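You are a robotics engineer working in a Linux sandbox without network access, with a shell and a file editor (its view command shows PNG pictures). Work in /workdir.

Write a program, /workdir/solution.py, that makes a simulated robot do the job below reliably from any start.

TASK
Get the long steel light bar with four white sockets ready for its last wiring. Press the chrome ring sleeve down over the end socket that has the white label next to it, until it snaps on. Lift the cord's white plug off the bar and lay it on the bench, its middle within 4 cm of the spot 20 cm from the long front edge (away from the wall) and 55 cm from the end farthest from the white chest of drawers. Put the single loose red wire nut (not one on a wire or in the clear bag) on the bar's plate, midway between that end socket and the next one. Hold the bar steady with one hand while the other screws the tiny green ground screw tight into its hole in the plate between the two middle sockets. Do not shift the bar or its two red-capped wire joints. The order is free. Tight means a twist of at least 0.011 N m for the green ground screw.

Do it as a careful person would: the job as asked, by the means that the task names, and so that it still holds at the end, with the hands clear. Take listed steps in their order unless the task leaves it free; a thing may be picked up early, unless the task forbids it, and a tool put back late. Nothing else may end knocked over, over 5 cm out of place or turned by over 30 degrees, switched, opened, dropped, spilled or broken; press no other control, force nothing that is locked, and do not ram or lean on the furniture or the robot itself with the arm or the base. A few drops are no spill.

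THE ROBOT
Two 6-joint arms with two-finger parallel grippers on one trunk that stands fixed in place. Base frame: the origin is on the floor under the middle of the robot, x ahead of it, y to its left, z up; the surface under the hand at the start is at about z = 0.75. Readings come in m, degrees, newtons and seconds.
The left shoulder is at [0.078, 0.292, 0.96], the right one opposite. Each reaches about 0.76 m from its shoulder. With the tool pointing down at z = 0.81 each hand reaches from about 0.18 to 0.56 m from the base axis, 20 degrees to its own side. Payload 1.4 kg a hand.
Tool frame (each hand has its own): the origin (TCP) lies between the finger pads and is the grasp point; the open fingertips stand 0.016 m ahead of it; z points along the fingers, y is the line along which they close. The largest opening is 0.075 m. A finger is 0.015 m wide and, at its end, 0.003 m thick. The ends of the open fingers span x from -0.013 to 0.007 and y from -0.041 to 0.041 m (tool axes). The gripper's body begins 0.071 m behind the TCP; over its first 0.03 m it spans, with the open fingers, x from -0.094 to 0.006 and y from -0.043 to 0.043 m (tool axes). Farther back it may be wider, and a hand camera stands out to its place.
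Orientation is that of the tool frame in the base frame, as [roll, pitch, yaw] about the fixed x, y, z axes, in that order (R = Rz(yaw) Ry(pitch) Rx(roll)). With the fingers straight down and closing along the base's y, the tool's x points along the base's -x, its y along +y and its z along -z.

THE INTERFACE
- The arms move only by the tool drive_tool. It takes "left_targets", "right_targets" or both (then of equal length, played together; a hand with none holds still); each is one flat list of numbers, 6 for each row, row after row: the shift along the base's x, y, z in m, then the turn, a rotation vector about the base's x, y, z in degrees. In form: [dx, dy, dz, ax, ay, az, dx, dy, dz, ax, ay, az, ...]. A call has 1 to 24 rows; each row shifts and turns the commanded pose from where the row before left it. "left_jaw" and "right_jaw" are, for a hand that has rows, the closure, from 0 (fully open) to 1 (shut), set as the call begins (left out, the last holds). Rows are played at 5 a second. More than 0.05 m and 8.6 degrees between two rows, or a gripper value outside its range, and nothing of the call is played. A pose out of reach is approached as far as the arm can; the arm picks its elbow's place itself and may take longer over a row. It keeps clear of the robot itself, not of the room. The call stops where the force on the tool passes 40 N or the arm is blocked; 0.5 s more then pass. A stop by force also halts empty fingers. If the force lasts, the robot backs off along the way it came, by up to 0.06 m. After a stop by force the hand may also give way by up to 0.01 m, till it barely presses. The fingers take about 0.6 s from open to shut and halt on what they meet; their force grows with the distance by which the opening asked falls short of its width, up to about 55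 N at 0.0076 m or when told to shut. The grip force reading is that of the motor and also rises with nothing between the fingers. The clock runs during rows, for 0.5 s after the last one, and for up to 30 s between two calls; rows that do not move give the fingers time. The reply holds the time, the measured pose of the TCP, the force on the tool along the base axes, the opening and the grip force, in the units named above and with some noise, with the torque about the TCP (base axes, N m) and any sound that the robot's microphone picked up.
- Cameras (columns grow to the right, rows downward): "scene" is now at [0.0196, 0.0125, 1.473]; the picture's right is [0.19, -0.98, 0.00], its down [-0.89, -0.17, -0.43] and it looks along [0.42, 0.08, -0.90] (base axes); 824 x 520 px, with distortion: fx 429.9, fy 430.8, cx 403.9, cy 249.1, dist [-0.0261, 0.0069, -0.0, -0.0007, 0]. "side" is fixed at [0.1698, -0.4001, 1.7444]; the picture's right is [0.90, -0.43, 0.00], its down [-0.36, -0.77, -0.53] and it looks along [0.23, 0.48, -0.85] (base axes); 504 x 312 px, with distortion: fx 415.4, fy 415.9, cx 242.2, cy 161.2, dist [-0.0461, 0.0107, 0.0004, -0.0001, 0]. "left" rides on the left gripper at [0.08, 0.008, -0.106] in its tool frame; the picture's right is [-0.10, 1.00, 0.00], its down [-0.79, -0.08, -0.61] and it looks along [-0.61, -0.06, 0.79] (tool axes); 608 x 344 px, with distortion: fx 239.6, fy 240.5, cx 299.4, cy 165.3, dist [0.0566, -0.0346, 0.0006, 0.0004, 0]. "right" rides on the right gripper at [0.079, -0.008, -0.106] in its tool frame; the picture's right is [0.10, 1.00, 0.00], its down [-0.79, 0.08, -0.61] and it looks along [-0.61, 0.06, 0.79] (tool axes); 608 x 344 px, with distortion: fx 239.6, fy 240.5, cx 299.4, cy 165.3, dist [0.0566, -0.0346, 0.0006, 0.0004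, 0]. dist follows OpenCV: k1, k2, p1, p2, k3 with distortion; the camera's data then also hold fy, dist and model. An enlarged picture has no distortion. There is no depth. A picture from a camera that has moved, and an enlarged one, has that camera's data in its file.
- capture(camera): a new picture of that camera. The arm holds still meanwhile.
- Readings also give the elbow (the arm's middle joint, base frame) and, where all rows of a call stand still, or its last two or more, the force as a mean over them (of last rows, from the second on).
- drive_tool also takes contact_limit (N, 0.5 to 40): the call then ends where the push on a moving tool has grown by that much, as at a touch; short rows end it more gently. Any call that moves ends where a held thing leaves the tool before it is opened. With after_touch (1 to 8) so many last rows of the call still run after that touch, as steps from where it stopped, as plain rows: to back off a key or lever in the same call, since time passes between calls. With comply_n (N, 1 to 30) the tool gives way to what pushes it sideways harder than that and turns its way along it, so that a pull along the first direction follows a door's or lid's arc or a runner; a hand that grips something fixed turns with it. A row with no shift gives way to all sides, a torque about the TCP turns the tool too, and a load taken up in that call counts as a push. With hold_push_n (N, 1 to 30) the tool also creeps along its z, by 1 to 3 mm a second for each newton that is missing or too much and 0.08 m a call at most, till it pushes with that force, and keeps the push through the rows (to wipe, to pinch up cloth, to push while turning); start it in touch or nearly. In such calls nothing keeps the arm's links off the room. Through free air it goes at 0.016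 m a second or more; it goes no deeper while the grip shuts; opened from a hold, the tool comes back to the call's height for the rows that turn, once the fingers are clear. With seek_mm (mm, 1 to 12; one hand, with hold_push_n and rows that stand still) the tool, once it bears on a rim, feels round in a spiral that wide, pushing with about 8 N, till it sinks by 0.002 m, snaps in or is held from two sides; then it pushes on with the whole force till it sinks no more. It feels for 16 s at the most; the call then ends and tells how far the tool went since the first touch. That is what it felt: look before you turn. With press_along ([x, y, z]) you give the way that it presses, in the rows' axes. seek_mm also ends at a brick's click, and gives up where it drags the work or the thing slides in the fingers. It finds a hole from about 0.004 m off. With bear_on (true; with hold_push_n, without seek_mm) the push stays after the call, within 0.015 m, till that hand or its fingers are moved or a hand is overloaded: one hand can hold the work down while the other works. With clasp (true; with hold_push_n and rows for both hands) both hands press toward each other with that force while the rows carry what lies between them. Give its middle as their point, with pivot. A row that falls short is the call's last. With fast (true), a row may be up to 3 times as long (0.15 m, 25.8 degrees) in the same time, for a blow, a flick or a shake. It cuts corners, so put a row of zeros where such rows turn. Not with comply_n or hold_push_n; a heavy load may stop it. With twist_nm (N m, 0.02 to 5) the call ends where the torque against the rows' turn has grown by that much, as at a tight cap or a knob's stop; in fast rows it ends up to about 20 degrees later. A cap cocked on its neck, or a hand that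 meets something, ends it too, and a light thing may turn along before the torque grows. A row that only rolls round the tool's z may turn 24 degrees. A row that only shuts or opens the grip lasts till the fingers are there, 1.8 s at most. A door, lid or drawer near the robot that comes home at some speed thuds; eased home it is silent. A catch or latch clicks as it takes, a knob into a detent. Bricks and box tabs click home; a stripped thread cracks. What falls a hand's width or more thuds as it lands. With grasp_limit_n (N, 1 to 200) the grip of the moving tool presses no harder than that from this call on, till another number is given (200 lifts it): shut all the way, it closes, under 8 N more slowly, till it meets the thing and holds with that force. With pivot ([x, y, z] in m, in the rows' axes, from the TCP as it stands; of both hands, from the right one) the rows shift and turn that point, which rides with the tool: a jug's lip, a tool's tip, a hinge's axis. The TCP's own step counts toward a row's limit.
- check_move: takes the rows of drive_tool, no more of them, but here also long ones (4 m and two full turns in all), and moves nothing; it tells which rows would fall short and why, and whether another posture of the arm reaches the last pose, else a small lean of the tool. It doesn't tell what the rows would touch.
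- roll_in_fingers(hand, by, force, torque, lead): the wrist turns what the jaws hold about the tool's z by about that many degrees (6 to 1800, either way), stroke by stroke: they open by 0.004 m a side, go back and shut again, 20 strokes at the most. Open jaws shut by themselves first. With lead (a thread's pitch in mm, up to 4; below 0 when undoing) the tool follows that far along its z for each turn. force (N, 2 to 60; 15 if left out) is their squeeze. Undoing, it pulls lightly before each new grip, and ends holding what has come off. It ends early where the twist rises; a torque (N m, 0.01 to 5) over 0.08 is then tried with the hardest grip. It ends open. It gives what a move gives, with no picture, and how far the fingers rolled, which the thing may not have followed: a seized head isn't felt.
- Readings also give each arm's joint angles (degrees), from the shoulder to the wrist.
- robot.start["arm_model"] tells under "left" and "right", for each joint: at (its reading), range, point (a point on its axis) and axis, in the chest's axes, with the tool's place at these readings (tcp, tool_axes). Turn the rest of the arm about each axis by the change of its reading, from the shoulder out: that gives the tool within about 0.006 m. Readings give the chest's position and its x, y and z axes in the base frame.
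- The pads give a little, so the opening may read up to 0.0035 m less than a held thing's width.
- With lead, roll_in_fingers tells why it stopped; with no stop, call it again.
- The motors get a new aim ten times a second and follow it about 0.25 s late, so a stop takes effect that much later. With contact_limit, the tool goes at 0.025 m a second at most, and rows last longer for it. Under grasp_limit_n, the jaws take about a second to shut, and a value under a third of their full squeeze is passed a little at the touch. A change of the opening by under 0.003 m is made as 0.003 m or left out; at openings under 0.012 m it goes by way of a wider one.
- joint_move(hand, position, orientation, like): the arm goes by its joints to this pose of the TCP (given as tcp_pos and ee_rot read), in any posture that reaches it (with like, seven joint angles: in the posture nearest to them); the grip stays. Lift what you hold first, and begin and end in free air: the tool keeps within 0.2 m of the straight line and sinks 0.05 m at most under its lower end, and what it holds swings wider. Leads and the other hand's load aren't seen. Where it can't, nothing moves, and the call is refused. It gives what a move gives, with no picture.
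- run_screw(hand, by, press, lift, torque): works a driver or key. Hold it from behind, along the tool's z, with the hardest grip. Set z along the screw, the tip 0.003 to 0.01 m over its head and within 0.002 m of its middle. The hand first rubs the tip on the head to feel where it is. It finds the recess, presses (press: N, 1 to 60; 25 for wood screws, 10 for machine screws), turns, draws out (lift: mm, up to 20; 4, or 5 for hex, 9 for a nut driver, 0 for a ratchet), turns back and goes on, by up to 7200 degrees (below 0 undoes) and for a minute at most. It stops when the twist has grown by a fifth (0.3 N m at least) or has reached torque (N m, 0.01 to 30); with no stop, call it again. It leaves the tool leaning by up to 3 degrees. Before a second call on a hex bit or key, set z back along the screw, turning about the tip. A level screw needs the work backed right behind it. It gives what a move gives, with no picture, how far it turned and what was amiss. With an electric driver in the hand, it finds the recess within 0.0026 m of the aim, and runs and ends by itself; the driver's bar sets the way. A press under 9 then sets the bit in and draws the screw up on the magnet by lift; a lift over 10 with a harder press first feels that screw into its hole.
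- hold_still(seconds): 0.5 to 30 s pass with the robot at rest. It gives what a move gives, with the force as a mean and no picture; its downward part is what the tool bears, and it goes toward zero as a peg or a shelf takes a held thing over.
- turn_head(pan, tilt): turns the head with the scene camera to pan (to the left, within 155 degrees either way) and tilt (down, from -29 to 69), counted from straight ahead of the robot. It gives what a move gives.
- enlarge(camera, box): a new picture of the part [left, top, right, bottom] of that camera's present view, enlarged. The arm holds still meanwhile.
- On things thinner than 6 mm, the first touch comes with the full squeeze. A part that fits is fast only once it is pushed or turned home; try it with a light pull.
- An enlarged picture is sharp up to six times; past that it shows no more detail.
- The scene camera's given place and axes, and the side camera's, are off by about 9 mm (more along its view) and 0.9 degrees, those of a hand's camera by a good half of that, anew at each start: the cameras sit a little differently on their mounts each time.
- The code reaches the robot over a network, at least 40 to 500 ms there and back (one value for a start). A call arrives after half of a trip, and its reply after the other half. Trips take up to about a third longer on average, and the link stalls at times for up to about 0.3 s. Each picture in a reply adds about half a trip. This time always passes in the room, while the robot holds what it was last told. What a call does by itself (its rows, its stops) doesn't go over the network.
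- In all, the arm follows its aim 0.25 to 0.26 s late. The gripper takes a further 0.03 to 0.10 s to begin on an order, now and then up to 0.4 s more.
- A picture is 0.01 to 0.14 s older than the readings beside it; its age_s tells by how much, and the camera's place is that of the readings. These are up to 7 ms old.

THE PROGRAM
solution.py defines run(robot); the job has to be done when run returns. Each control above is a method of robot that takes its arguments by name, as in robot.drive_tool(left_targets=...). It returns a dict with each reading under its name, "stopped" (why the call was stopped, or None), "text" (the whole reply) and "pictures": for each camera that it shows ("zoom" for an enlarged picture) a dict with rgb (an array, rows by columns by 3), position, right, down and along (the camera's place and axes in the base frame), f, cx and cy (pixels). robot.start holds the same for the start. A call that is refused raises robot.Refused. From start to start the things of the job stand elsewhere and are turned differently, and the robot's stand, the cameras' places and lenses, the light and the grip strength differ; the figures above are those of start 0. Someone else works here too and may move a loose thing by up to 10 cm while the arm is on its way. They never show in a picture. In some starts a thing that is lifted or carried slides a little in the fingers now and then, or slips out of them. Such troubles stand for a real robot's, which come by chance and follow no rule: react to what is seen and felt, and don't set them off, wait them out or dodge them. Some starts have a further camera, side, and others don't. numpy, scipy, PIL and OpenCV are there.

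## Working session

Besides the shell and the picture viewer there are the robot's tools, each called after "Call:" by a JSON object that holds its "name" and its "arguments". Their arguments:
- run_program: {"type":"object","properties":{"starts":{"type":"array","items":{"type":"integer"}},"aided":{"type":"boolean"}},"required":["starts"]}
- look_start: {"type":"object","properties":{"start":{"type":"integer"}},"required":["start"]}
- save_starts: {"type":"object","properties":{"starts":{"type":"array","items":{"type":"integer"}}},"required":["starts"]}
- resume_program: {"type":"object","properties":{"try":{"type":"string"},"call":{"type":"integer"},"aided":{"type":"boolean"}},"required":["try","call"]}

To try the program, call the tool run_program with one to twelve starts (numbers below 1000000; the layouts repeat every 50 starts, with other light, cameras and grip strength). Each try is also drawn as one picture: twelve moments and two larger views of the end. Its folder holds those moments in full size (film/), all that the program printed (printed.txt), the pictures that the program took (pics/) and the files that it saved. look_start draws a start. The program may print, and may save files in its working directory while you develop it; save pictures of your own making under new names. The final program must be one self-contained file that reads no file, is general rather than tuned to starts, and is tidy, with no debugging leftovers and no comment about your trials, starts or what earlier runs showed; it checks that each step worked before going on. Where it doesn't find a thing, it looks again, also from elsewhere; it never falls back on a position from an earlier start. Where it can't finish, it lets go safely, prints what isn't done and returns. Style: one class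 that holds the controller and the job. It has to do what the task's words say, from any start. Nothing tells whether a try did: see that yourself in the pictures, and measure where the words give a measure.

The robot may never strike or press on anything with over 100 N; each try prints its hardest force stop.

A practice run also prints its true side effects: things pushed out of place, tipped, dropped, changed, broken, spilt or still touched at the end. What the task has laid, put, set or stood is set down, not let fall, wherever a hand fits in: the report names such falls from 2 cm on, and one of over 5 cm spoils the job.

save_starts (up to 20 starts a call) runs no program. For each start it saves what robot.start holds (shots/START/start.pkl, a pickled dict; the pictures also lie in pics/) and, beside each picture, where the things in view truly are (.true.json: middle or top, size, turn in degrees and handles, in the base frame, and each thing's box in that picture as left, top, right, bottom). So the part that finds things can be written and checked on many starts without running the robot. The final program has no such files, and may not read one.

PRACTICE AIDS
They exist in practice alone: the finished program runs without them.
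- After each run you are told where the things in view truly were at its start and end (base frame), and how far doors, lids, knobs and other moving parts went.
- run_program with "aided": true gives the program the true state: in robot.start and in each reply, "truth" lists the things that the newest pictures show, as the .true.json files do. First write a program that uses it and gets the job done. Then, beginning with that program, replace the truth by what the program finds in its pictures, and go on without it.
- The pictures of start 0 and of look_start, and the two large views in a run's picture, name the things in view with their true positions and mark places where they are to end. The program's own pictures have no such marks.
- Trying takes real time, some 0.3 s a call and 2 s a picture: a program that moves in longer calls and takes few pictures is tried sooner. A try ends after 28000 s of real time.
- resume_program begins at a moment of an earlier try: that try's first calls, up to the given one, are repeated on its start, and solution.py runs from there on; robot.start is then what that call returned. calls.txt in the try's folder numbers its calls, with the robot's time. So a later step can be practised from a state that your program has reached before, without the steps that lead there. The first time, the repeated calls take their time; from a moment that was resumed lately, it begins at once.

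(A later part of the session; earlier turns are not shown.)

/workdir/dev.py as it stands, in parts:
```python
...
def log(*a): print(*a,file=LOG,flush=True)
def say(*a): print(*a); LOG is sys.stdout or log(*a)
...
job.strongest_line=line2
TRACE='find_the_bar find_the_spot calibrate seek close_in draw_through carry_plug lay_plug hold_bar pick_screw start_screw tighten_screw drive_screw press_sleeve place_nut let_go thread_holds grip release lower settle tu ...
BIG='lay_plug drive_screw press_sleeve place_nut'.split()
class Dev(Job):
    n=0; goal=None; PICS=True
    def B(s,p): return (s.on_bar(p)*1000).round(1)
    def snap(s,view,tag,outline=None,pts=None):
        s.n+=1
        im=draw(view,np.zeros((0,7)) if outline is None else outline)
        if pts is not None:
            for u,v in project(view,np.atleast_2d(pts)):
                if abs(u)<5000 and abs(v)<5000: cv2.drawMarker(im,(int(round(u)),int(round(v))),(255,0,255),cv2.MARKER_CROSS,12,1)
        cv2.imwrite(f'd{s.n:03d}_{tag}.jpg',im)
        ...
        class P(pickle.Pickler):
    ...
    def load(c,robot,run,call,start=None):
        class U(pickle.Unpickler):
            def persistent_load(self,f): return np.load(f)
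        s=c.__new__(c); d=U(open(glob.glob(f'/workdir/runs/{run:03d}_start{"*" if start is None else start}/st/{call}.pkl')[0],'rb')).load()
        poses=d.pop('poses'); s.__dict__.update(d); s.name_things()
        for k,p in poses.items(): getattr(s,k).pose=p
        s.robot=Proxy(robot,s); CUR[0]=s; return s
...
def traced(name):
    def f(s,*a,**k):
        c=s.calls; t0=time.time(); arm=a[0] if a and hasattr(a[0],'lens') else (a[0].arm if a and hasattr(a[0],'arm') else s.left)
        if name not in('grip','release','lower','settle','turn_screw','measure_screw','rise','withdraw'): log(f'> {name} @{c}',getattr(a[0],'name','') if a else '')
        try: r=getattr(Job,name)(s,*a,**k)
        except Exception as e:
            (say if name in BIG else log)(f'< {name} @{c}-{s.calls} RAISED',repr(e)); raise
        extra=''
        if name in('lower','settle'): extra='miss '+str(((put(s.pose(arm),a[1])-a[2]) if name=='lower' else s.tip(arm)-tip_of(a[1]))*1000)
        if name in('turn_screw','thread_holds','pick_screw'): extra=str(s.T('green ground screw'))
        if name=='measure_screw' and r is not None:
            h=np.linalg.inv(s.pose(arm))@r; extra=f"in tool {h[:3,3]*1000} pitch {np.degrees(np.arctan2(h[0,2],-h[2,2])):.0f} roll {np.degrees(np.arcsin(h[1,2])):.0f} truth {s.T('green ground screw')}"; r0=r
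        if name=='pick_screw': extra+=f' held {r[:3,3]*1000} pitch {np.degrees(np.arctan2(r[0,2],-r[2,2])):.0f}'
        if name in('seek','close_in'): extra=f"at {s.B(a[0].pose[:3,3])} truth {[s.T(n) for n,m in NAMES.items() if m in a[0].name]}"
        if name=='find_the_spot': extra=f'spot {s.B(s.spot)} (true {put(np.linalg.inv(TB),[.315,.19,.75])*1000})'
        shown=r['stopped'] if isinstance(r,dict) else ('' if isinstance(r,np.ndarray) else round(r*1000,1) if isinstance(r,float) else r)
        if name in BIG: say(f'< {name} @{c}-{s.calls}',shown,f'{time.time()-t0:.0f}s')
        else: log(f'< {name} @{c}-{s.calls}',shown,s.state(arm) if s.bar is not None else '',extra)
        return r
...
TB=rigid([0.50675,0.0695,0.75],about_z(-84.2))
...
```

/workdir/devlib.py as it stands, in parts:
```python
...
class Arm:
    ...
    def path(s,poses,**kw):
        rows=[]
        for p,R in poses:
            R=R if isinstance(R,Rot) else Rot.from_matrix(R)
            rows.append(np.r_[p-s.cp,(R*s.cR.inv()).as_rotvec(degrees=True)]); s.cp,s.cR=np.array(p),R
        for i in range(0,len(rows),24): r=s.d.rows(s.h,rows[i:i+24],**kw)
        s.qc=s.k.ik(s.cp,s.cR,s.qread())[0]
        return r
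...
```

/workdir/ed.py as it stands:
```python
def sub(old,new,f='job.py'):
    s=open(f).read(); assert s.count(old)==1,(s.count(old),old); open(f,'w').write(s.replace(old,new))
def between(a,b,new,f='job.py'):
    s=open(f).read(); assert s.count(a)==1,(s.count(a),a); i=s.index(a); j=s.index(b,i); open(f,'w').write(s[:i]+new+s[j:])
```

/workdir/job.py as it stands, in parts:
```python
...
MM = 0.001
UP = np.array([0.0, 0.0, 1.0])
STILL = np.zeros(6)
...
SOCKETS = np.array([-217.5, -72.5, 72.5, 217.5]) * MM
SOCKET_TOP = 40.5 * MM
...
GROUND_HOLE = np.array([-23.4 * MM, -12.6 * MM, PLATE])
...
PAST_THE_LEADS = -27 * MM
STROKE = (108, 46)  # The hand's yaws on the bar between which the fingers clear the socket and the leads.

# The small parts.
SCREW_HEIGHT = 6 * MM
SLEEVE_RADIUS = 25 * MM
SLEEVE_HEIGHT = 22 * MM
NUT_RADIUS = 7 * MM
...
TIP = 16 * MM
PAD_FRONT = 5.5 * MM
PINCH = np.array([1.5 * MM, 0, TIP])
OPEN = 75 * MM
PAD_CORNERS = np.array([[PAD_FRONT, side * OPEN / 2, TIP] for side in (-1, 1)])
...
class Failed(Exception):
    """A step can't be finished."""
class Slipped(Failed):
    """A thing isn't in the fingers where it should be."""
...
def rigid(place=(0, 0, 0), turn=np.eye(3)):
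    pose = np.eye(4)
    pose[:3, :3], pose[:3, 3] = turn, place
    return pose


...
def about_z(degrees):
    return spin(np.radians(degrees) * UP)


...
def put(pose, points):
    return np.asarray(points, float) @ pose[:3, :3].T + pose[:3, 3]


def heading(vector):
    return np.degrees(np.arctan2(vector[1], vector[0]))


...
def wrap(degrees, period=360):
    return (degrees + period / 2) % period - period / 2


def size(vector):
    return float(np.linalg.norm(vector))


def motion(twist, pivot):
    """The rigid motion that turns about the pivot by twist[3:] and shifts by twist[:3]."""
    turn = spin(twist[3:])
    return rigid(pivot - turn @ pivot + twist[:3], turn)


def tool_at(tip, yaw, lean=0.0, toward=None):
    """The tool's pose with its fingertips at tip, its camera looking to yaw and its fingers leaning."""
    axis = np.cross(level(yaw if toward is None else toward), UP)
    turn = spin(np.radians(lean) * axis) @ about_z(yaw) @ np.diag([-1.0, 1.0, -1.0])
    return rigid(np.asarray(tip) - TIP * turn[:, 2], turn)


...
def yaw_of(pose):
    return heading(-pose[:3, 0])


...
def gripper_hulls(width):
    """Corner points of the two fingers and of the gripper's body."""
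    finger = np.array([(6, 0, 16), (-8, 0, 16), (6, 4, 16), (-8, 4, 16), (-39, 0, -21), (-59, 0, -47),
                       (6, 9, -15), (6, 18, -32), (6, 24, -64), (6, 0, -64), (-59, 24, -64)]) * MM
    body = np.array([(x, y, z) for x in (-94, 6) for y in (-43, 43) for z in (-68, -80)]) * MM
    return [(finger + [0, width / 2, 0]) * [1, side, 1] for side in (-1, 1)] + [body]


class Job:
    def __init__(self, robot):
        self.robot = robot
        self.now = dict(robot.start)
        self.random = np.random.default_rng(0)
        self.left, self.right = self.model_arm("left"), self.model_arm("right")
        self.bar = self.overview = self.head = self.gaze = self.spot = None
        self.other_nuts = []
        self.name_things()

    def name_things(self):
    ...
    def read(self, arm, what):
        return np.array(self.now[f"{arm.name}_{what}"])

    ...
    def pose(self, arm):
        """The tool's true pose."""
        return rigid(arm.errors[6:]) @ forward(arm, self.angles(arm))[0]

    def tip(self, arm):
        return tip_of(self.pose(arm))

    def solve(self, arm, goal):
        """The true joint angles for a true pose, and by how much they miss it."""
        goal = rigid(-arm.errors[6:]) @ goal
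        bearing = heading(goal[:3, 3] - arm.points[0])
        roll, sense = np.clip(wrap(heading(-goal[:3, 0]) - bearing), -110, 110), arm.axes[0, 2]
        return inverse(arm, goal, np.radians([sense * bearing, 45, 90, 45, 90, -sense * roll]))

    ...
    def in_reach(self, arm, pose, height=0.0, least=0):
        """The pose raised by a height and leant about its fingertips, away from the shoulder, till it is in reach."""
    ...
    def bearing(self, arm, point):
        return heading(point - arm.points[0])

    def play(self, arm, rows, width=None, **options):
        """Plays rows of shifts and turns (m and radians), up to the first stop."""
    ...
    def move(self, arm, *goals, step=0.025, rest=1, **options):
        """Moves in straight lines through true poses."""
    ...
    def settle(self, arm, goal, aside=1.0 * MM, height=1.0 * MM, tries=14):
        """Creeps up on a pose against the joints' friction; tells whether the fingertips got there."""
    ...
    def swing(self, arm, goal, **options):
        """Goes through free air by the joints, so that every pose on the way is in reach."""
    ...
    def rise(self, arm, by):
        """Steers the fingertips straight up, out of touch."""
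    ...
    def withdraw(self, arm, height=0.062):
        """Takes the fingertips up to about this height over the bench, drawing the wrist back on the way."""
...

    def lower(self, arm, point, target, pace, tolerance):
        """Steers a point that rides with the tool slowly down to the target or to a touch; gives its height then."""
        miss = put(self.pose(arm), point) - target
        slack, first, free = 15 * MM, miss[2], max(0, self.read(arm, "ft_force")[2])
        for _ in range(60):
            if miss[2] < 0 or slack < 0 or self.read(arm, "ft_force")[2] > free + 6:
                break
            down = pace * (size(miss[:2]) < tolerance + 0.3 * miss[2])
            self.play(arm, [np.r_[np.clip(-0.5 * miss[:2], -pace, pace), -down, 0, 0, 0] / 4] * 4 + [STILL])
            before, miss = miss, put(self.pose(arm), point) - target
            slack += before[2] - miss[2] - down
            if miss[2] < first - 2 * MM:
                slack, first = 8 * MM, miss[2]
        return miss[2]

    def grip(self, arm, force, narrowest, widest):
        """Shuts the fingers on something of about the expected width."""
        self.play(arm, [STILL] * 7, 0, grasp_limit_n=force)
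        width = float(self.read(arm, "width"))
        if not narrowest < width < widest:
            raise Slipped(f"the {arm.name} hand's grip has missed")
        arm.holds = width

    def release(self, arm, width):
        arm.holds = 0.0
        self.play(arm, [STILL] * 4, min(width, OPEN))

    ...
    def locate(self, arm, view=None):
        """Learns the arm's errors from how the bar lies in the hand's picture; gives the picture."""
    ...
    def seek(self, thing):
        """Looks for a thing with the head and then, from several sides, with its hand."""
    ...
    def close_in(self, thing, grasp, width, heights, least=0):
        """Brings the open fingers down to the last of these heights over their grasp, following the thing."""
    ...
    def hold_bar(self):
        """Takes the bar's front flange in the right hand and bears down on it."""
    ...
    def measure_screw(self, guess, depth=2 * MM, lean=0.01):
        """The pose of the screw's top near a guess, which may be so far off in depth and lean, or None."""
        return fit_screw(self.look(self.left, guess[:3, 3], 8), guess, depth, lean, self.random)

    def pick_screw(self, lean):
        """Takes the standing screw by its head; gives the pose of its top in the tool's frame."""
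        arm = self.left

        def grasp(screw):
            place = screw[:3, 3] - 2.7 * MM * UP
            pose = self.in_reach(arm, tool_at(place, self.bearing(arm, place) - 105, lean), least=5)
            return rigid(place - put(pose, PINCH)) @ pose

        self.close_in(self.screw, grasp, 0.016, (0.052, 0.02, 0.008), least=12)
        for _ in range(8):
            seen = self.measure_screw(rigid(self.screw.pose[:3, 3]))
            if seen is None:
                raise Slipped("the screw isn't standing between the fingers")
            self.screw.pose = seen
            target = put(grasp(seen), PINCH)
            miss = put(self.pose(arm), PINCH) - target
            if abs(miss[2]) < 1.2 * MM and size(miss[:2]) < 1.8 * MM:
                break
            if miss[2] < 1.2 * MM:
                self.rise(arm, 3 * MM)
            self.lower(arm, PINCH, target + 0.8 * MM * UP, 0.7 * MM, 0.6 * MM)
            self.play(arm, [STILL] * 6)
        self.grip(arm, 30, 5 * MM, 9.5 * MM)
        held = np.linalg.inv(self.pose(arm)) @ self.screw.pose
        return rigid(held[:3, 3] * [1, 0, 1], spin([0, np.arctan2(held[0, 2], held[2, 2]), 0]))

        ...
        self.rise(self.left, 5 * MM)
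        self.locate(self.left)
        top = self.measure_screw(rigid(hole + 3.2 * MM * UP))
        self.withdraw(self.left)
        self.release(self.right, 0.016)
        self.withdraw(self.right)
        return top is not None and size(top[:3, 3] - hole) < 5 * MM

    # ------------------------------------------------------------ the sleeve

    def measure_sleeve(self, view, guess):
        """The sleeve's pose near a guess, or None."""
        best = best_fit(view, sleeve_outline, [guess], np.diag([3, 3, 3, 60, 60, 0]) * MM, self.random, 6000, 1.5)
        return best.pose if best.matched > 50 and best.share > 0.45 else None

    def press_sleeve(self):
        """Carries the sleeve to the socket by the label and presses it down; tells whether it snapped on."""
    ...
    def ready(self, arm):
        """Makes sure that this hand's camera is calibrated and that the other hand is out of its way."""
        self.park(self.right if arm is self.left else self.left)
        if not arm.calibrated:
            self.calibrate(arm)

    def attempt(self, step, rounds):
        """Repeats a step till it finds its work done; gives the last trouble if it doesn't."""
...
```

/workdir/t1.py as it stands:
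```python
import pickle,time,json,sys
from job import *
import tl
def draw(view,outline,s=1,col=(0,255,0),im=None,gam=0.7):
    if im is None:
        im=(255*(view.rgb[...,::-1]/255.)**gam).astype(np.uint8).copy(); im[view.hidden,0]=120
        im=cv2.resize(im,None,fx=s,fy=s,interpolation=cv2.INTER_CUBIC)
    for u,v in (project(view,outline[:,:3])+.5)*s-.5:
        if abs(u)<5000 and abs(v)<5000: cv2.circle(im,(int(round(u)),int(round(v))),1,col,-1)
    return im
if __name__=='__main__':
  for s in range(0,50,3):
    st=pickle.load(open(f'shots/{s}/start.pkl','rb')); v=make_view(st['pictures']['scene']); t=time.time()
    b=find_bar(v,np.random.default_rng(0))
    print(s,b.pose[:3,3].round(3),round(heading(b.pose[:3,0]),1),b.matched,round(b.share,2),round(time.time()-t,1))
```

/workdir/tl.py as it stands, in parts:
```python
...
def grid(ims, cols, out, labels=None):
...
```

```bash
cd /workdir; cat > t18.py <<'E'
from dev import *
arm,D=pickle.load(open('/workdir/runs/041_start4/data.pkl','rb'))
class R: start={}
j=Dev.load(R,39,142,4); arm=j.left; arm.errors[:]=0
def el(P):
    a,m=j.solve(arm,P); return round(np.degrees(a[2])) if m<1e-4 else -1
def wrist(P):
    q=j.solve(arm,P)[0]; pose=np.eye(4); W=[]
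    for p,a,ang in zip(arm.points,arm.axes,q-arm.zero):
        W.append(put(pose,p)); pose=pose@motion(np.r_[0,0,0,ang*a],p)
    return W[3]
for sh in ((0,0),(0,.05),(0,-.05),(.05,0),(.05,.05)):
    bar=rigid([*sh,0])@TB; hole=put(bar,GROUND_HOLE+[0,0,.003]); screw=put(bar,[-.143,.078,.003]); shade=put(bar,[-.112,.14,.357]); h=-84.2
    print('stand',sh,'bearing hole',round(j.bearing(arm,hole)),'screw',round(j.bearing(arm,screw)))
    for L in (0,8,12,16,20,24,28):
        b=j.bearing(arm,screw)
        f=lambda P:(el(P),round(1000*size((wrist(P)-shade)[:2])))
        print('  L',L,'hole',[el(tool_at(hole,h+y,L)) for y in (114,108,77,46)],'screw yaw=b',f(tool_at(screw,b,L)),'b-45',f(tool_at(screw,b-45,L)),
          'b-60 +roll8',f(j.in_reach(arm,tool_at(screw,b-60,L),0,8)),'b-105 +roll 8',f(j.in_reach(arm,tool_at(screw,b-105,L),0,8)),'b-100 roll L',f(tool_at(screw,b-100,L,b)))
E
python t18.py
```

```text
stand (0, 0) bearing hole -26 screw -9
  L 0 hole [52, 49, 39, 38] screw yaw=b (-1, 53) b-45 (-1, 55) b-60 +roll8 (53, 85) b-105 +roll 8 (71, 118) b-100 roll L (48, 81)
  L 8 hole [64, 64, 63, 62] screw yaw=b (36, 62) b-45 (38, 63) b-60 +roll8 (64, 101) b-105 +roll 8 (67, 107) b-100 roll L (69, 115)
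  L 12 hole [69, 70, 71, 71] screw yaw=b (51, 79) b-45 (49, 76) b-60 +roll8 (69, 110) b-105 +roll 8 (65, 102) b-100 roll L (77, 132)
  L 16 hole [74, 75, 79, 79] screw yaw=b (62, 97) b-45 (58, 90) b-60 +roll8 (73, 120) b-105 +roll 8 (62, 99) b-100 roll L (84, 148)
  L 20 hole [78, 80, 85, 86] screw yaw=b (71, 115) b-45 (65, 105) b-60 +roll8 (77, 131) b-105 +roll 8 (59, 97) b-100 roll L (91, 165)
  L 24 hole [82, 84, 92, 92] screw yaw=b (79, 133) b-45 (71, 119) b-60 +roll8 (80, 141) b-105 +roll 8 (55, 97) b-100 roll L (96, 181)
  L 28 hole [85, 88, 97, 98] screw yaw=b (86, 150) b-45 (76, 133) b-60 +roll8 (83, 152) b-105 +roll 8 (50, 98) b-100 roll L (102, 196)
stand (0, 0.05) bearing hole -20 screw -3
  L 0 hole [61, 60, 53, 54] screw yaw=b (-1, 49) b-45 (-1, 46) b-60 +roll8 (56, 82) b-105 +roll 8 (73, 115) b-100 roll L (52, 77)
  L 8 hole [73, 73, 72, 72] screw yaw=b (41, 62) b-45 (43, 61) b-60 +roll8 (67, 99) b-105 +roll 8 (70, 105) b-100 roll L (72, 112)
  L 12 hole [78, 79, 80, 80] screw yaw=b (55, 79) b-45 (53, 76) b-60 +roll8 (72, 109) b-105 +roll 8 (68, 101) b-100 roll L (79, 129)
  L 16 hole [83, 84, 87, 86] screw yaw=b (65, 97) b-45 (61, 90) b-60 +roll8 (76, 120) b-105 +roll 8 (65, 99) b-100 roll L (86, 146)
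  L 20 hole [87, 89, 93, 92] screw yaw=b (74, 114) b-45 (67, 105) b-60 +roll8 (79, 131) b-105 +roll 8 (62, 98) b-100 roll L (92, 162)
  L 24 hole [91, 93, 99, 98] screw yaw=b (81, 132) b-45 (73, 120) b-60 +roll8 (82, 142) b-105 +roll 8 (58, 99) b-100 roll L (98, 178)
  L 28 hole [95, 97, 104, 104] screw yaw=b (88, 149) b-45 (78, 134) b-60 +roll8 (85, 153) b-105 +roll 8 (54, 101) b-100 roll L (103, 194)
stand (0, -0.05) bearing hole -31 screw -14
  L 0 hole [33, 28, -1, -1] screw yaw=b (-1, 63) b-45 (-1, 67) b-60 +roll8 (46, 88) b-105 +roll 8 (66, 121) b-100 roll L (40, 85)
  L 8 hole [50, 50, 48, 47] screw yaw=b (-1, 62) b-45 (23, 64) b-60 +roll8 (59, 102) b-105 +roll 8 (62, 108) b-100 roll L (64, 117)
  L 12 hole [56, 57, 59, 59] screw yaw=b (44, 80) b-45 (41, 77) b-60 +roll8 (64, 111) b-105 +roll 8 (60, 103) b-100 roll L (73, 134)
  L 16 hole [61, 63, 68, 69] screw yaw=b (57, 98) b-45 (51, 90) b-60 +roll8 (68, 120) b-105 +roll 8 (57, 99) b-100 roll L (80, 151)
  L 20 hole [66, 68, 75, 77] screw yaw=b (67, 116) b-45 (59, 104) b-60 +roll8 (72, 130) b-105 +roll 8 (53, 96) b-100 roll L (87, 167)
  L 24 hole [69, 72, 82, 84] screw yaw=b (75, 133) b-45 (66, 118) b-60 +roll8 (76, 141) b-105 +roll 8 (48, 95) b-100 roll L (93, 183)
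  L 28 hole [73, 76, 88, 91] screw yaw=b (82, 151) b-45 (72, 132) b-60 +roll8 (79, 151) b-105 +roll 8 (42, 95) b-100 roll L (98, 198)
stand (0.05, 0) bearing hole -23 screw -8
  L 0 hole [-1, -1, -1, -1] screw yaw=b (-1, 101) b-45 (-1, 102) b-60 +roll8 (39, 115) b-105 +roll 8 (40, 118) b-100 roll L (-1, 105)
  L 8 hole [27, 26, 20, 20] screw yaw=b (-1, 102) b-45 (-1, 101) b-60 +roll8 (36, 109) b-105 +roll 8 (37, 111) b-100 roll L (36, 114)
  L 12 hole [41, 42, 44, 44] screw yaw=b (-1, 102) b-45 (-1, 101) b-60 +roll8 (36, 110) b-105 +roll 8 (37, 111) b-100 roll L (52, 131)
  L 16 hole [50, 51, 57, 57] screw yaw=b (-1, 102) b-45 (-1, 103) b-60 +roll8 (45, 120) b-105 +roll 8 (37, 112) b-100 roll L (62, 148)
  L 20 hole [57, 59, 66, 66] screw yaw=b (41, 115) b-45 (20, 105) b-60 +roll8 (51, 131) b-105 +roll 8 (40, 119) b-100 roll L (71, 165)
  L 24 hole [62, 65, 74, 74] screw yaw=b (55, 133) b-45 (40, 119) b-60 +roll8 (56, 142) b-105 +roll 8 (38, 121) b-100 roll L (78, 181)
  L 28 hole [68, 71, 81, 82] screw yaw=b (65, 150) b-45 (50, 134) b-60 +roll8 (61, 152) b-105 +roll 8 (39, 128) b-100 roll L (85, 196)
stand (0.05, 0.05) bearing hole -18 screw -3
  L 0 hole [-1, -1, -1, -1] screw yaw=b (-1, 96) b-45 (-1, 95) b-60 +roll8 (39, 108) b-105 +roll 8 (45, 115) b-100 roll L (-1, 98)
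  L 8 hole [46, 46, 44, 45] screw yaw=b (-1, 96) b-45 (-1, 95) b-60 +roll8 (36, 103) b-105 +roll 8 (38, 105) b-100 roll L (41, 111)
  L 12 hole [55, 55, 57, 57] screw yaw=b (-1, 97) b-45 (-1, 96) b-60 +roll8 (41, 109) b-105 +roll 8 (38, 106) b-100 roll L (55, 129)
  L 16 hole [62, 63, 67, 66] screw yaw=b (22, 97) b-45 (-1, 98) b-60 +roll8 (48, 120) b-105 +roll 8 (37, 108) b-100 roll L (65, 146)
  L 20 hole [68, 70, 75, 74] screw yaw=b (45, 114) b-45 (31, 105) b-60 +roll8 (54, 131) b-105 +roll 8 (35, 111) b-100 roll L (73, 162)
  L 24 hole [73, 76, 82, 81] screw yaw=b (58, 132) b-45 (44, 120) b-60 +roll8 (59, 142) b-105 +roll 8 (38, 118) b-100 roll L (80, 178)
  L 28 hole [78, 81, 89, 88] screw yaw=b (67, 149) b-45 (53, 134) b-60 +roll8 (63, 153) b-105 +roll 8 (39, 126) b-100 roll L (86, 194)
```

```bash
cd /workdir; python - <<'E'
from tl import *
import glob
fs=['runs/039_start6/d039_loc.jpg','runs/039_start6/d042_loc.jpg','runs/039_start6/d040_screw.jpg','runs/039_start6/d037_screw.jpg']
grid([cv2.imread(f) for f in fs],2,'v/a.png',[f[-14:] for f in fs])
E
ls runs/039_start6/film
```

```text
00_0s.png
01_50s.png
02_100s.png
03_166s.png
04_263s.png
05_409s.png
06_566s.png
07_737s.png
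08_908s.png
09_1118s.png
10_1377s.png
11_1666s.png
```

View /workdir/v/a.png

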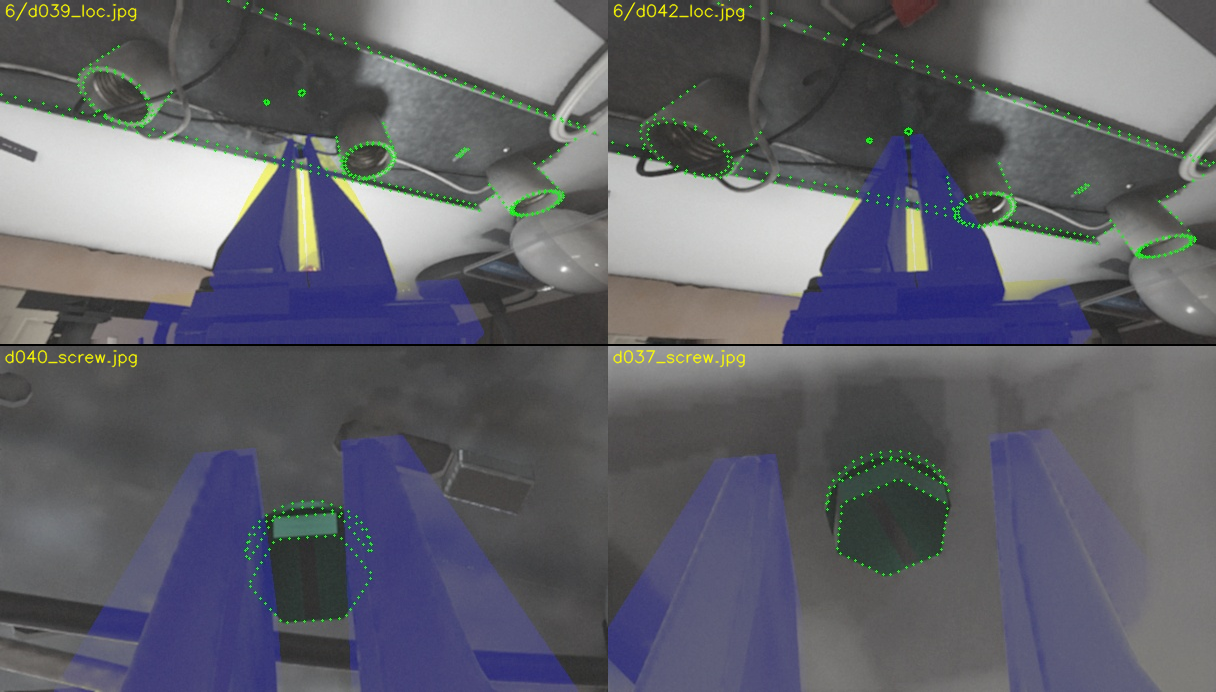

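```bash
cd /workdir; cat > t19.py <<'E'
from dev import *
from scipy.spatial import ConvexHull
rng=np.random.default_rng(0)
def surf(h):
    H=ConvexHull(h); P=[]
    for s in H.simplices:
        w=rng.dirichlet([.5,.5,.5],400); P.append(w@h[s])
    return np.vstack(P+[h])
def seg(pts): return np.vstack([np.linspace(a,b,20) for a,b in zip(pts,pts[1:])])*MM
black=seg([(10,-62,8),(19,-46,17),(19,-39,23),(24,-25,38),(30,-14,44),(55,0,46)]); white=seg([(35,-70,10),(42,-50,30),(44,-34,41),(44,0,44),(44,30,25)])
for w in (0.0065,0.016):
  S=np.vstack([surf(h) for h in gripper_hulls(w)]); S=S[S[:,2]>-0.085]
  for L in (7,16,25):
    P0=np.array([PAD_FRONT,0,TIP])+2.5*MM*np.array([-np.cos(np.radians(L)),0,np.sin(np.radians(L))])
    out=[]
    for yaw in range(30,151,10):
        T=tool_at([0,0,0],yaw,L); T=rigid(GROUND_HOLE-put(T,P0))@T; Q=put(T,S)
        d2=np.hypot(np.maximum(np.linalg.norm(Q[:,:2]-[SOCKETS[1],0],axis=1)-.0175,0),np.maximum(Q[:,2]-SOCKET_TOP,0)).min()
        dl=min(np.linalg.norm(Q[:,None]-c[None],axis=2).min() for c in (black,white))-.0013
        out.append(f'{yaw}:{d2*1000:.0f}/{dl*1000:.0f}')
    print(w,L,' '.join(out))
E
python t19.py
```

```text
0.0065 7 30:15/15 40:13/18 50:12/23 60:13/27 70:14/29 80:15/29 90:14/27 100:12/27 110:8/28 120:4/29 130:1/31 140:0/34 150:0/37
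0.0065 16 30:9/22 40:9/23 50:10/26 60:12/29 70:14/30 80:15/29 90:15/26 100:13/24 110:10/23 120:8/23 130:7/25 140:7/27 150:7/29
0.0065 25 30:4/27 40:5/28 50:8/29 60:12/31 70:15/31 80:16/29 90:16/26 100:15/22 110:13/19 120:13/18 130:13/18 140:14/19 150:14/21
0.016 7 30:13/12 40:10/14 50:8/18 60:8/23 70:9/25 80:10/24 90:9/23 100:7/23 110:3/24 120:0/26 130:0/29 140:0/33 150:0/37
0.016 16 30:7/19 40:5/20 50:5/22 60:7/25 70:10/25 80:11/24 90:10/22 100:9/20 110:6/19 120:4/20 130:5/22 140:5/25 150:5/29
0.016 25 30:1/24 40:1/24 50:3/25 60:7/26 70:10/26 80:12/24 90:12/21 100:10/18 110:9/15 120:10/14 130:11/15 140:12/17 150:13/21
```

```bash
cd /workdir; cp job.py job_v2.py; python - <<'E'
from ed import *
sub("STROKE = (108, 46)  #","STROKE = (120, 58)  #")
sub("SCREW_HEIGHT = 6 * MM\n","SCREW_HEIGHT = 6 * MM\nSCREW_GRIP = 3.8 * MM  # How far below its top the fingertips take it.\n")
sub("PINCH = np.array([1.5 * MM, 0, TIP])\n","SCREW_LEAN = 25\nPINCH = np.array([3.9, 0, 16.8]) * MM  # At that lean: on the screw's axis and level with the pads' low corners.\n")
between("    def lower(self, arm, point","    def grip(self",'''    def nudge(self, arm, height):
        """Shifts the hand's aim slowly up or down; the joints' friction swallows the first few millimetres."""
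        count = int(np.clip(abs(height) / (0.7 * MM), 4, 10))
        self.play(arm, [np.r_[height / count * UP, 0, 0, 0]] * count + [STILL] * 2)

    def lower(self, arm, point, target, pace, tolerance):
        """Steers a point that rides with the tool slowly down to the target or to a touch; gives its miss then."""
        miss = put(self.pose(arm), point) - target
        slack, mark, sank = 12 * MM, miss[2], True
        for _ in range(50):
            if miss[2] < pace / 2 or slack < 0:
                break
            free = miss[2] > 2.5 * MM
            steer = np.clip(-0.5 * miss[:2], -2 * MM, 2 * MM) * (free or sank)
            down = np.clip(0.35 * miss[2], pace, 3 * MM) * (not free or size(miss[:2]) < tolerance + 0.15 * miss[2])
            if self.play(arm, [np.r_[steer, -down, 0, 0, 0] / 4] * 4 + [STILL])["stopped"]:
                break
            before, miss = miss, put(self.pose(arm), point) - target
            sank, slack = miss[2] < before[2] - 0.2 * MM, slack - down
            if miss[2] < mark - 0.7 * MM:
                slack, mark = 5 * MM + 2 * pace, miss[2]
        return miss

''')
between("    def pick_screw(self, lean)","    # ------------------------------------------------------------ the sleeve",'''    def pinch_pose(self, place, yaw, point=PINCH):
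        """The left hand's pose for the screw, with a point that rides with it at this place."""
        pose = self.in_reach(self.left, tool_at(place, yaw, SCREW_LEAN))
        return rigid(place - put(pose, point)) @ pose

    def measure_head(self):
        """Looks at the screw as it stands between the open fingers; gives the place for the pinch."""
        seen = self.measure_screw(rigid(self.screw.pose[:3, 3]))
        if seen is None:
            raise Slipped("the screw isn't standing between the fingers")
        self.screw.pose = rigid(seen[:3, 3])
        return seen[:3, 3] - SCREW_GRIP * UP

    def screw_in_hand(self, held):
        """Where the top of the screw truly is in the tool's frame, given about where it is."""
        seen = self.measure_screw(self.pose(self.left) @ held, 0, 0.05)
        if seen is None:
            raise Slipped("the screw isn't upright in the fingers")
        return rigid(put(np.linalg.inv(self.pose(self.left)), seen[:3, 3]), held[:3, :3])

    def pick_screw(self):
        """Takes the standing screw by its head so that its shank juts out; gives its top in the tool's frame."""
        arm = self.left

        def grasp(screw):
            return self.pinch_pose(screw[:3, 3] - SCREW_GRIP * UP, self.bearing(arm, screw[:3, 3]))

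        self.close_in(self.screw, grasp, 0.016, (0.04, 0.02, 0.009))
        for _ in range(10):
            target = self.measure_head()
            miss = put(self.pose(arm), PINCH) - target
            if abs(miss[2]) < 0.8 * MM and size(miss[:2]) < 1.4 * MM:
                self.grip(arm, 30, 5 * MM, 9.5 * MM)
                held = self.screw_in_hand(np.linalg.inv(self.pose(arm)) @ self.screw.pose)
                miss = put(np.linalg.inv(held), PINCH) + SCREW_GRIP * UP
                if abs(miss[2]) < 1.2 * MM and size(miss[:2]) < 2.2 * MM:
                    return held
                self.release(arm, 0.016)
                continue
            if miss[2] < 0.8 * MM or size(miss[:2]) > MM + 0.3 * miss[2]:
                self.rise(arm, 3 * MM - min(miss[2], 2 * MM))
            self.lower(arm, PINCH, target, 0.6 * MM, 0.4 * MM)
            self.nudge(arm, 2 * MM)
        raise Failed("the fingers don't come to rest at the screw's head")

    def turn_screw(self, point, yaw, **options):
        """Turns the left hand about the upright through a point that rides with it, to this yaw on the bar."""
        pose = self.pose(self.left)
        turn = wrap(yaw + heading(self.bar[:3, 0]) - yaw_of(pose))
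        angles = np.radians(np.linspace(0, turn, int(abs(turn) / 5) + 2)[1:])
        goals = [motion(np.r_[0, 0, 0, 0, 0, angle], put(pose, point)) @ pose for angle in angles]
        return self.move(self.left, *goals, step=0.02, rest=2, **options)

    def thread_holds(self):
        """Pulls lightly on the screw: a thread that has caught keeps the hand down."""
        arm, start = self.left, self.tip(self.left)[2]
        for _ in range(6):
            self.nudge(arm, 4 * MM)
            if self.tip(arm)[2] > start + 3 * MM:
                return False
        self.nudge(arm, -14 * MM)
        return True

    def set_on_hole(self, point, offset):
        """Stands the screw's tip on the plate so that it covers the hole as the hand's camera sees it."""
        arm, hole = self.left, put(self.bar, GROUND_HOLE) + offset

        def sighted(height):
            """The point at this height over the plate that lies in line with the hole."""
            sight = put(self.pose(arm), arm.mount[:3, 3]) - hole
            return hole + height * sight / sight[2]

        for _ in range(5):
            for height in (3.5 * MM, 0.8 * MM):
                self.locate(arm)
                self.lower(arm, point, sighted(self.plate_error) + height * UP, 0.6 * MM, 0.3 * MM)
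            self.nudge(arm, -7 * MM)
            self.locate(arm)
            place = put(self.pose(arm), point)
            self.plate_error = np.clip(place[2] - hole[2], -3 * MM, 3 * MM)
            if size((place - sighted(self.plate_error))[:2]) < 0.9 * MM:
                return
            self.rise(arm, 4 * MM)

    def start_screw(self):
        """Brings the screw to its hole and turns it there till the thread catches."""
        arm, hole, yaw = self.left, put(self.bar, GROUND_HOLE), heading(self.bar[:3, 0]) + STROKE[0]
        held = self.pick_screw()
        point = put(held, -SCREW_HEIGHT * UP)
        self.withdraw(arm, 0.034)
        self.swing(arm, self.pinch_pose(put(self.bar, [GROUND_HOLE[0], 0.06, 0.032]), yaw - 25, point))
        self.withdraw(arm, 0.036)
        self.swing(arm, self.pinch_pose(hole + 0.028 * UP, yaw, point))
        self.screw.pose = rigid(hole + 5 * MM * UP)
        self.locate(arm)
        self.move(arm, self.pinch_pose(hole + 0.016 * UP, yaw, point), step=0.006)
        for forth, aside in ((0, 0), (0, 0), (0.9, 0), (-0.9, 0), (0, 0.8), (0, -0.8), (1.7, 0), (-1.7, 0)):
            held = self.screw_in_hand(held)
            point = put(held, -SCREW_HEIGHT * UP)
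            self.settle(arm, self.pinch_pose(hole + 0.009 * UP, yaw, point), 1.5 * MM, 2.5 * MM)
            self.set_on_hole(point, about_z(yaw) @ [forth, aside, 0] * MM)
            self.turn_screw(point, STROKE[1])
            if self.thread_holds():
                self.screw.pose = rigid(put(self.pose(arm), held[:3, 3]))
                return
            self.rise(arm, 5 * MM)
            self.turn_screw(point, STROKE[0])
        raise Failed("the screw's thread doesn't catch")

    def tighten_screw(self):
        """Turns the screw stroke by stroke, with a new grip each time, till it stops the hand twice."""
        arm, misses = self.left, 0
        for _ in range(30):
            self.release(arm, 0.016)
            self.rise(arm, 3 * MM)
            self.turn_screw(PINCH, STROKE[0])
            target = self.measure_head()
            self.lower(arm, PINCH, target + 1.5 * MM * UP, MM, 0.5 * MM)
            self.nudge(arm, -5 * MM)
            try:
                self.grip(arm, 15, 5 * MM, 9.5 * MM)
                point = put(np.linalg.inv(self.pose(arm)), target)
                if all(self.turn_screw(point, STROKE[1], twist_nm=0.04)["stopped"] for _ in range(2)):
                    self.release(arm, 0.016)
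                    return
            except Slipped:
                misses += 1
                if misses == 4:
                    raise
        raise Failed("the screw doesn't come tight")

    def drive_screw(self):
        """Screws the ground screw in while the other hand holds the bar; tells whether it sits tight."""
        for arm in (self.left, self.right):
            self.ready(arm)
        self.seek(self.screw)
        hole = put(self.bar, GROUND_HOLE)
        self.hold_bar()
        self.start_screw()
        self.tighten_screw()
        self.rise(self.left, 5 * MM)
        self.locate(self.left)
        top = self.measure_screw(rigid(hole + 3.2 * MM * UP))
        self.withdraw(self.left)
        self.release(self.right, 0.016)
        self.withdraw(self.right)
        return top is not None and size(top[:3, 3] - hole - 3.2 * MM * UP) < 5 * MM

''')
sub("        self.other_nuts = []\n","        self.other_nuts = []\n        self.plate_error = 0.0\n")
s=open('dev.py').read()
s=s.replace("measure_screw rise withdraw'","measure_screw rise withdraw set_on_hole nudge screw_in_hand'").replace("'measure_screw','rise','withdraw'): log","'measure_screw','rise','withdraw','nudge','screw_in_hand'): log")
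s=s.replace("if name=='pick_screw': extra+=","if name=='set_on_hole': extra=f'plate_error {s.plate_error*1000:.1f} point {s.B(put(s.pose(arm),a[0]))}'\n        if name in('pick_screw','screw_in_hand'): extra+=")
s=s.replace("    n=0; goal=None; PICS=True","    n=0; goal=None; PICS=True; plate_error=0.")
s=s.replace("        else: log(f'< {name} @{c}-{s.calls}',shown","        elif s.calls>c: log(f'< {name} @{c}-{s.calls}',shown")
open('dev.py','w').write(s)
E
cat > solution.py <<'E'
import sys; sys.path.insert(0,'/workdir')
from dev import *
def run(robot):
    j=Dev.load(robot,39,106,4)
    say(j.attempt(lambda:(j.start_screw(),j.mark('started'),j.tighten_screw(),True),1)); j.mark('screw')
E
python -c "import dev"
```

```text
(no output)
```

Call:
{"name": "resume_program", "arguments": {"try": "039_start4", "call": 106, "aided": true}}

```text
start 4: the program ran to its end; ended at 1376 s after 509 calls; force stops 0; side effects: light bar is still touched; picture: runs/042_start4/film.png
truly, at the start (base frame, m): fourth lampholder middle [0.579, -0.147, 0.767], turned to 0.0 degrees (shut -2.0, open 2.0); extension cord plug middle [0.556, -0.038, 0.76], turned -121.0 degrees; bench top top [0.51, -0.11, 0.75], turned -90.0 degrees; spare wire nut middle [0.403, -0.124, 0.762], turned 21.0 degrees; light bar last gap top [0.564, -0.076, 0.752], turned -84.0 degrees; vanity light bar middle [0.557, 0.069, 0.76], turned -84.0 degrees; wire nut middle [0.478, 0.068, 0.757], turned -127.0 degrees; wire nut middle [0.468, 0.044, 0.757], turned -152.0 degrees; black wire splice middle [0.487, 0.062, 0.757], turned -127.0 degrees; white wire splice middle [0.473, 0.035, 0.757], turned -152.0 degrees; second lampholder middle [0.549, 0.142, 0.767],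 turned to 0.0 degrees (shut -2.0, open 2.0); live cord tail middle [0.497, 0.001, 0.753]; white lead middle [0.544, 0.016, 0.78]; neutral cord tail middle [0.481, -0.015, 0.753]; split cord end middle [0.488, -0.062, 0.752], turned -90.0 degrees; extension cord middle [0.492, -0.062, 0.754]
truly, at the end (base frame, m): fourth lampholder middle [0.586, -0.143, 0.767], turned to 0.0 degrees (shut -2.0, open 2.0); extension cord plug middle [0.357, 0.204, 0.758], turned 142.0 degrees; bench top top [0.51, -0.11, 0.75], turned -90.0 degrees; spare wire nut middle [0.403, -0.124, 0.762], turned 21.0 degrees; light bar last gap top [0.569, -0.072, 0.752], turned -83.0 degrees; vanity light bar middle [0.561, 0.073, 0.76], turned -83.0 degrees; green ground screw middle [0.546, 0.095, 0.753], turned -23.0 degrees; second lampholder middle [0.553, 0.145, 0.767], turned to 0.0 degrees (shut -2.0, open 2.0); black wire splice middle [0.487, 0.062, 0.757], turned -126.0 degrees; wire nut middle [0.478, 0.068, 0.757], turned -126.0 degrees; split cord end middle [0.488, -0.062, 0.752], turned -90.0 degrees; white lead middle [0.547, 0.018, 0.78]; black lead middle [0.553, 0.014, 0.783]; wire nut middle [0.47, 0.045, 0.757], turned -151.0 degrees; white wire splice middle [0.475, 0.035, 0.757], turned -151.0 degrees; third lampholder middle [0.569, 0.001, 0.767], turned to 0.0 degrees (shut -2.0, open 2.0)
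truly, parts that move: fourth lampholder turns from -2 (shut) to 2 (open) degrees: 0 at the start, 0 to 0 on the way, 0 at the end; second lampholder turns from -2 (shut) to 2 (open) degrees: 0 at the start, 0 to 0 on the way, 0 at the end; first lampholder turns from -2 (shut) to 2 (open) degrees: 0 at the start, 0 to 0 on the way, 0 at the end; third lampholder turns from -2 (shut) to 2 (open) degrees: 0 at the start, 0 to 0 on the way, 0 at the end
== MARK started 314
None
== MARK screw 615
```

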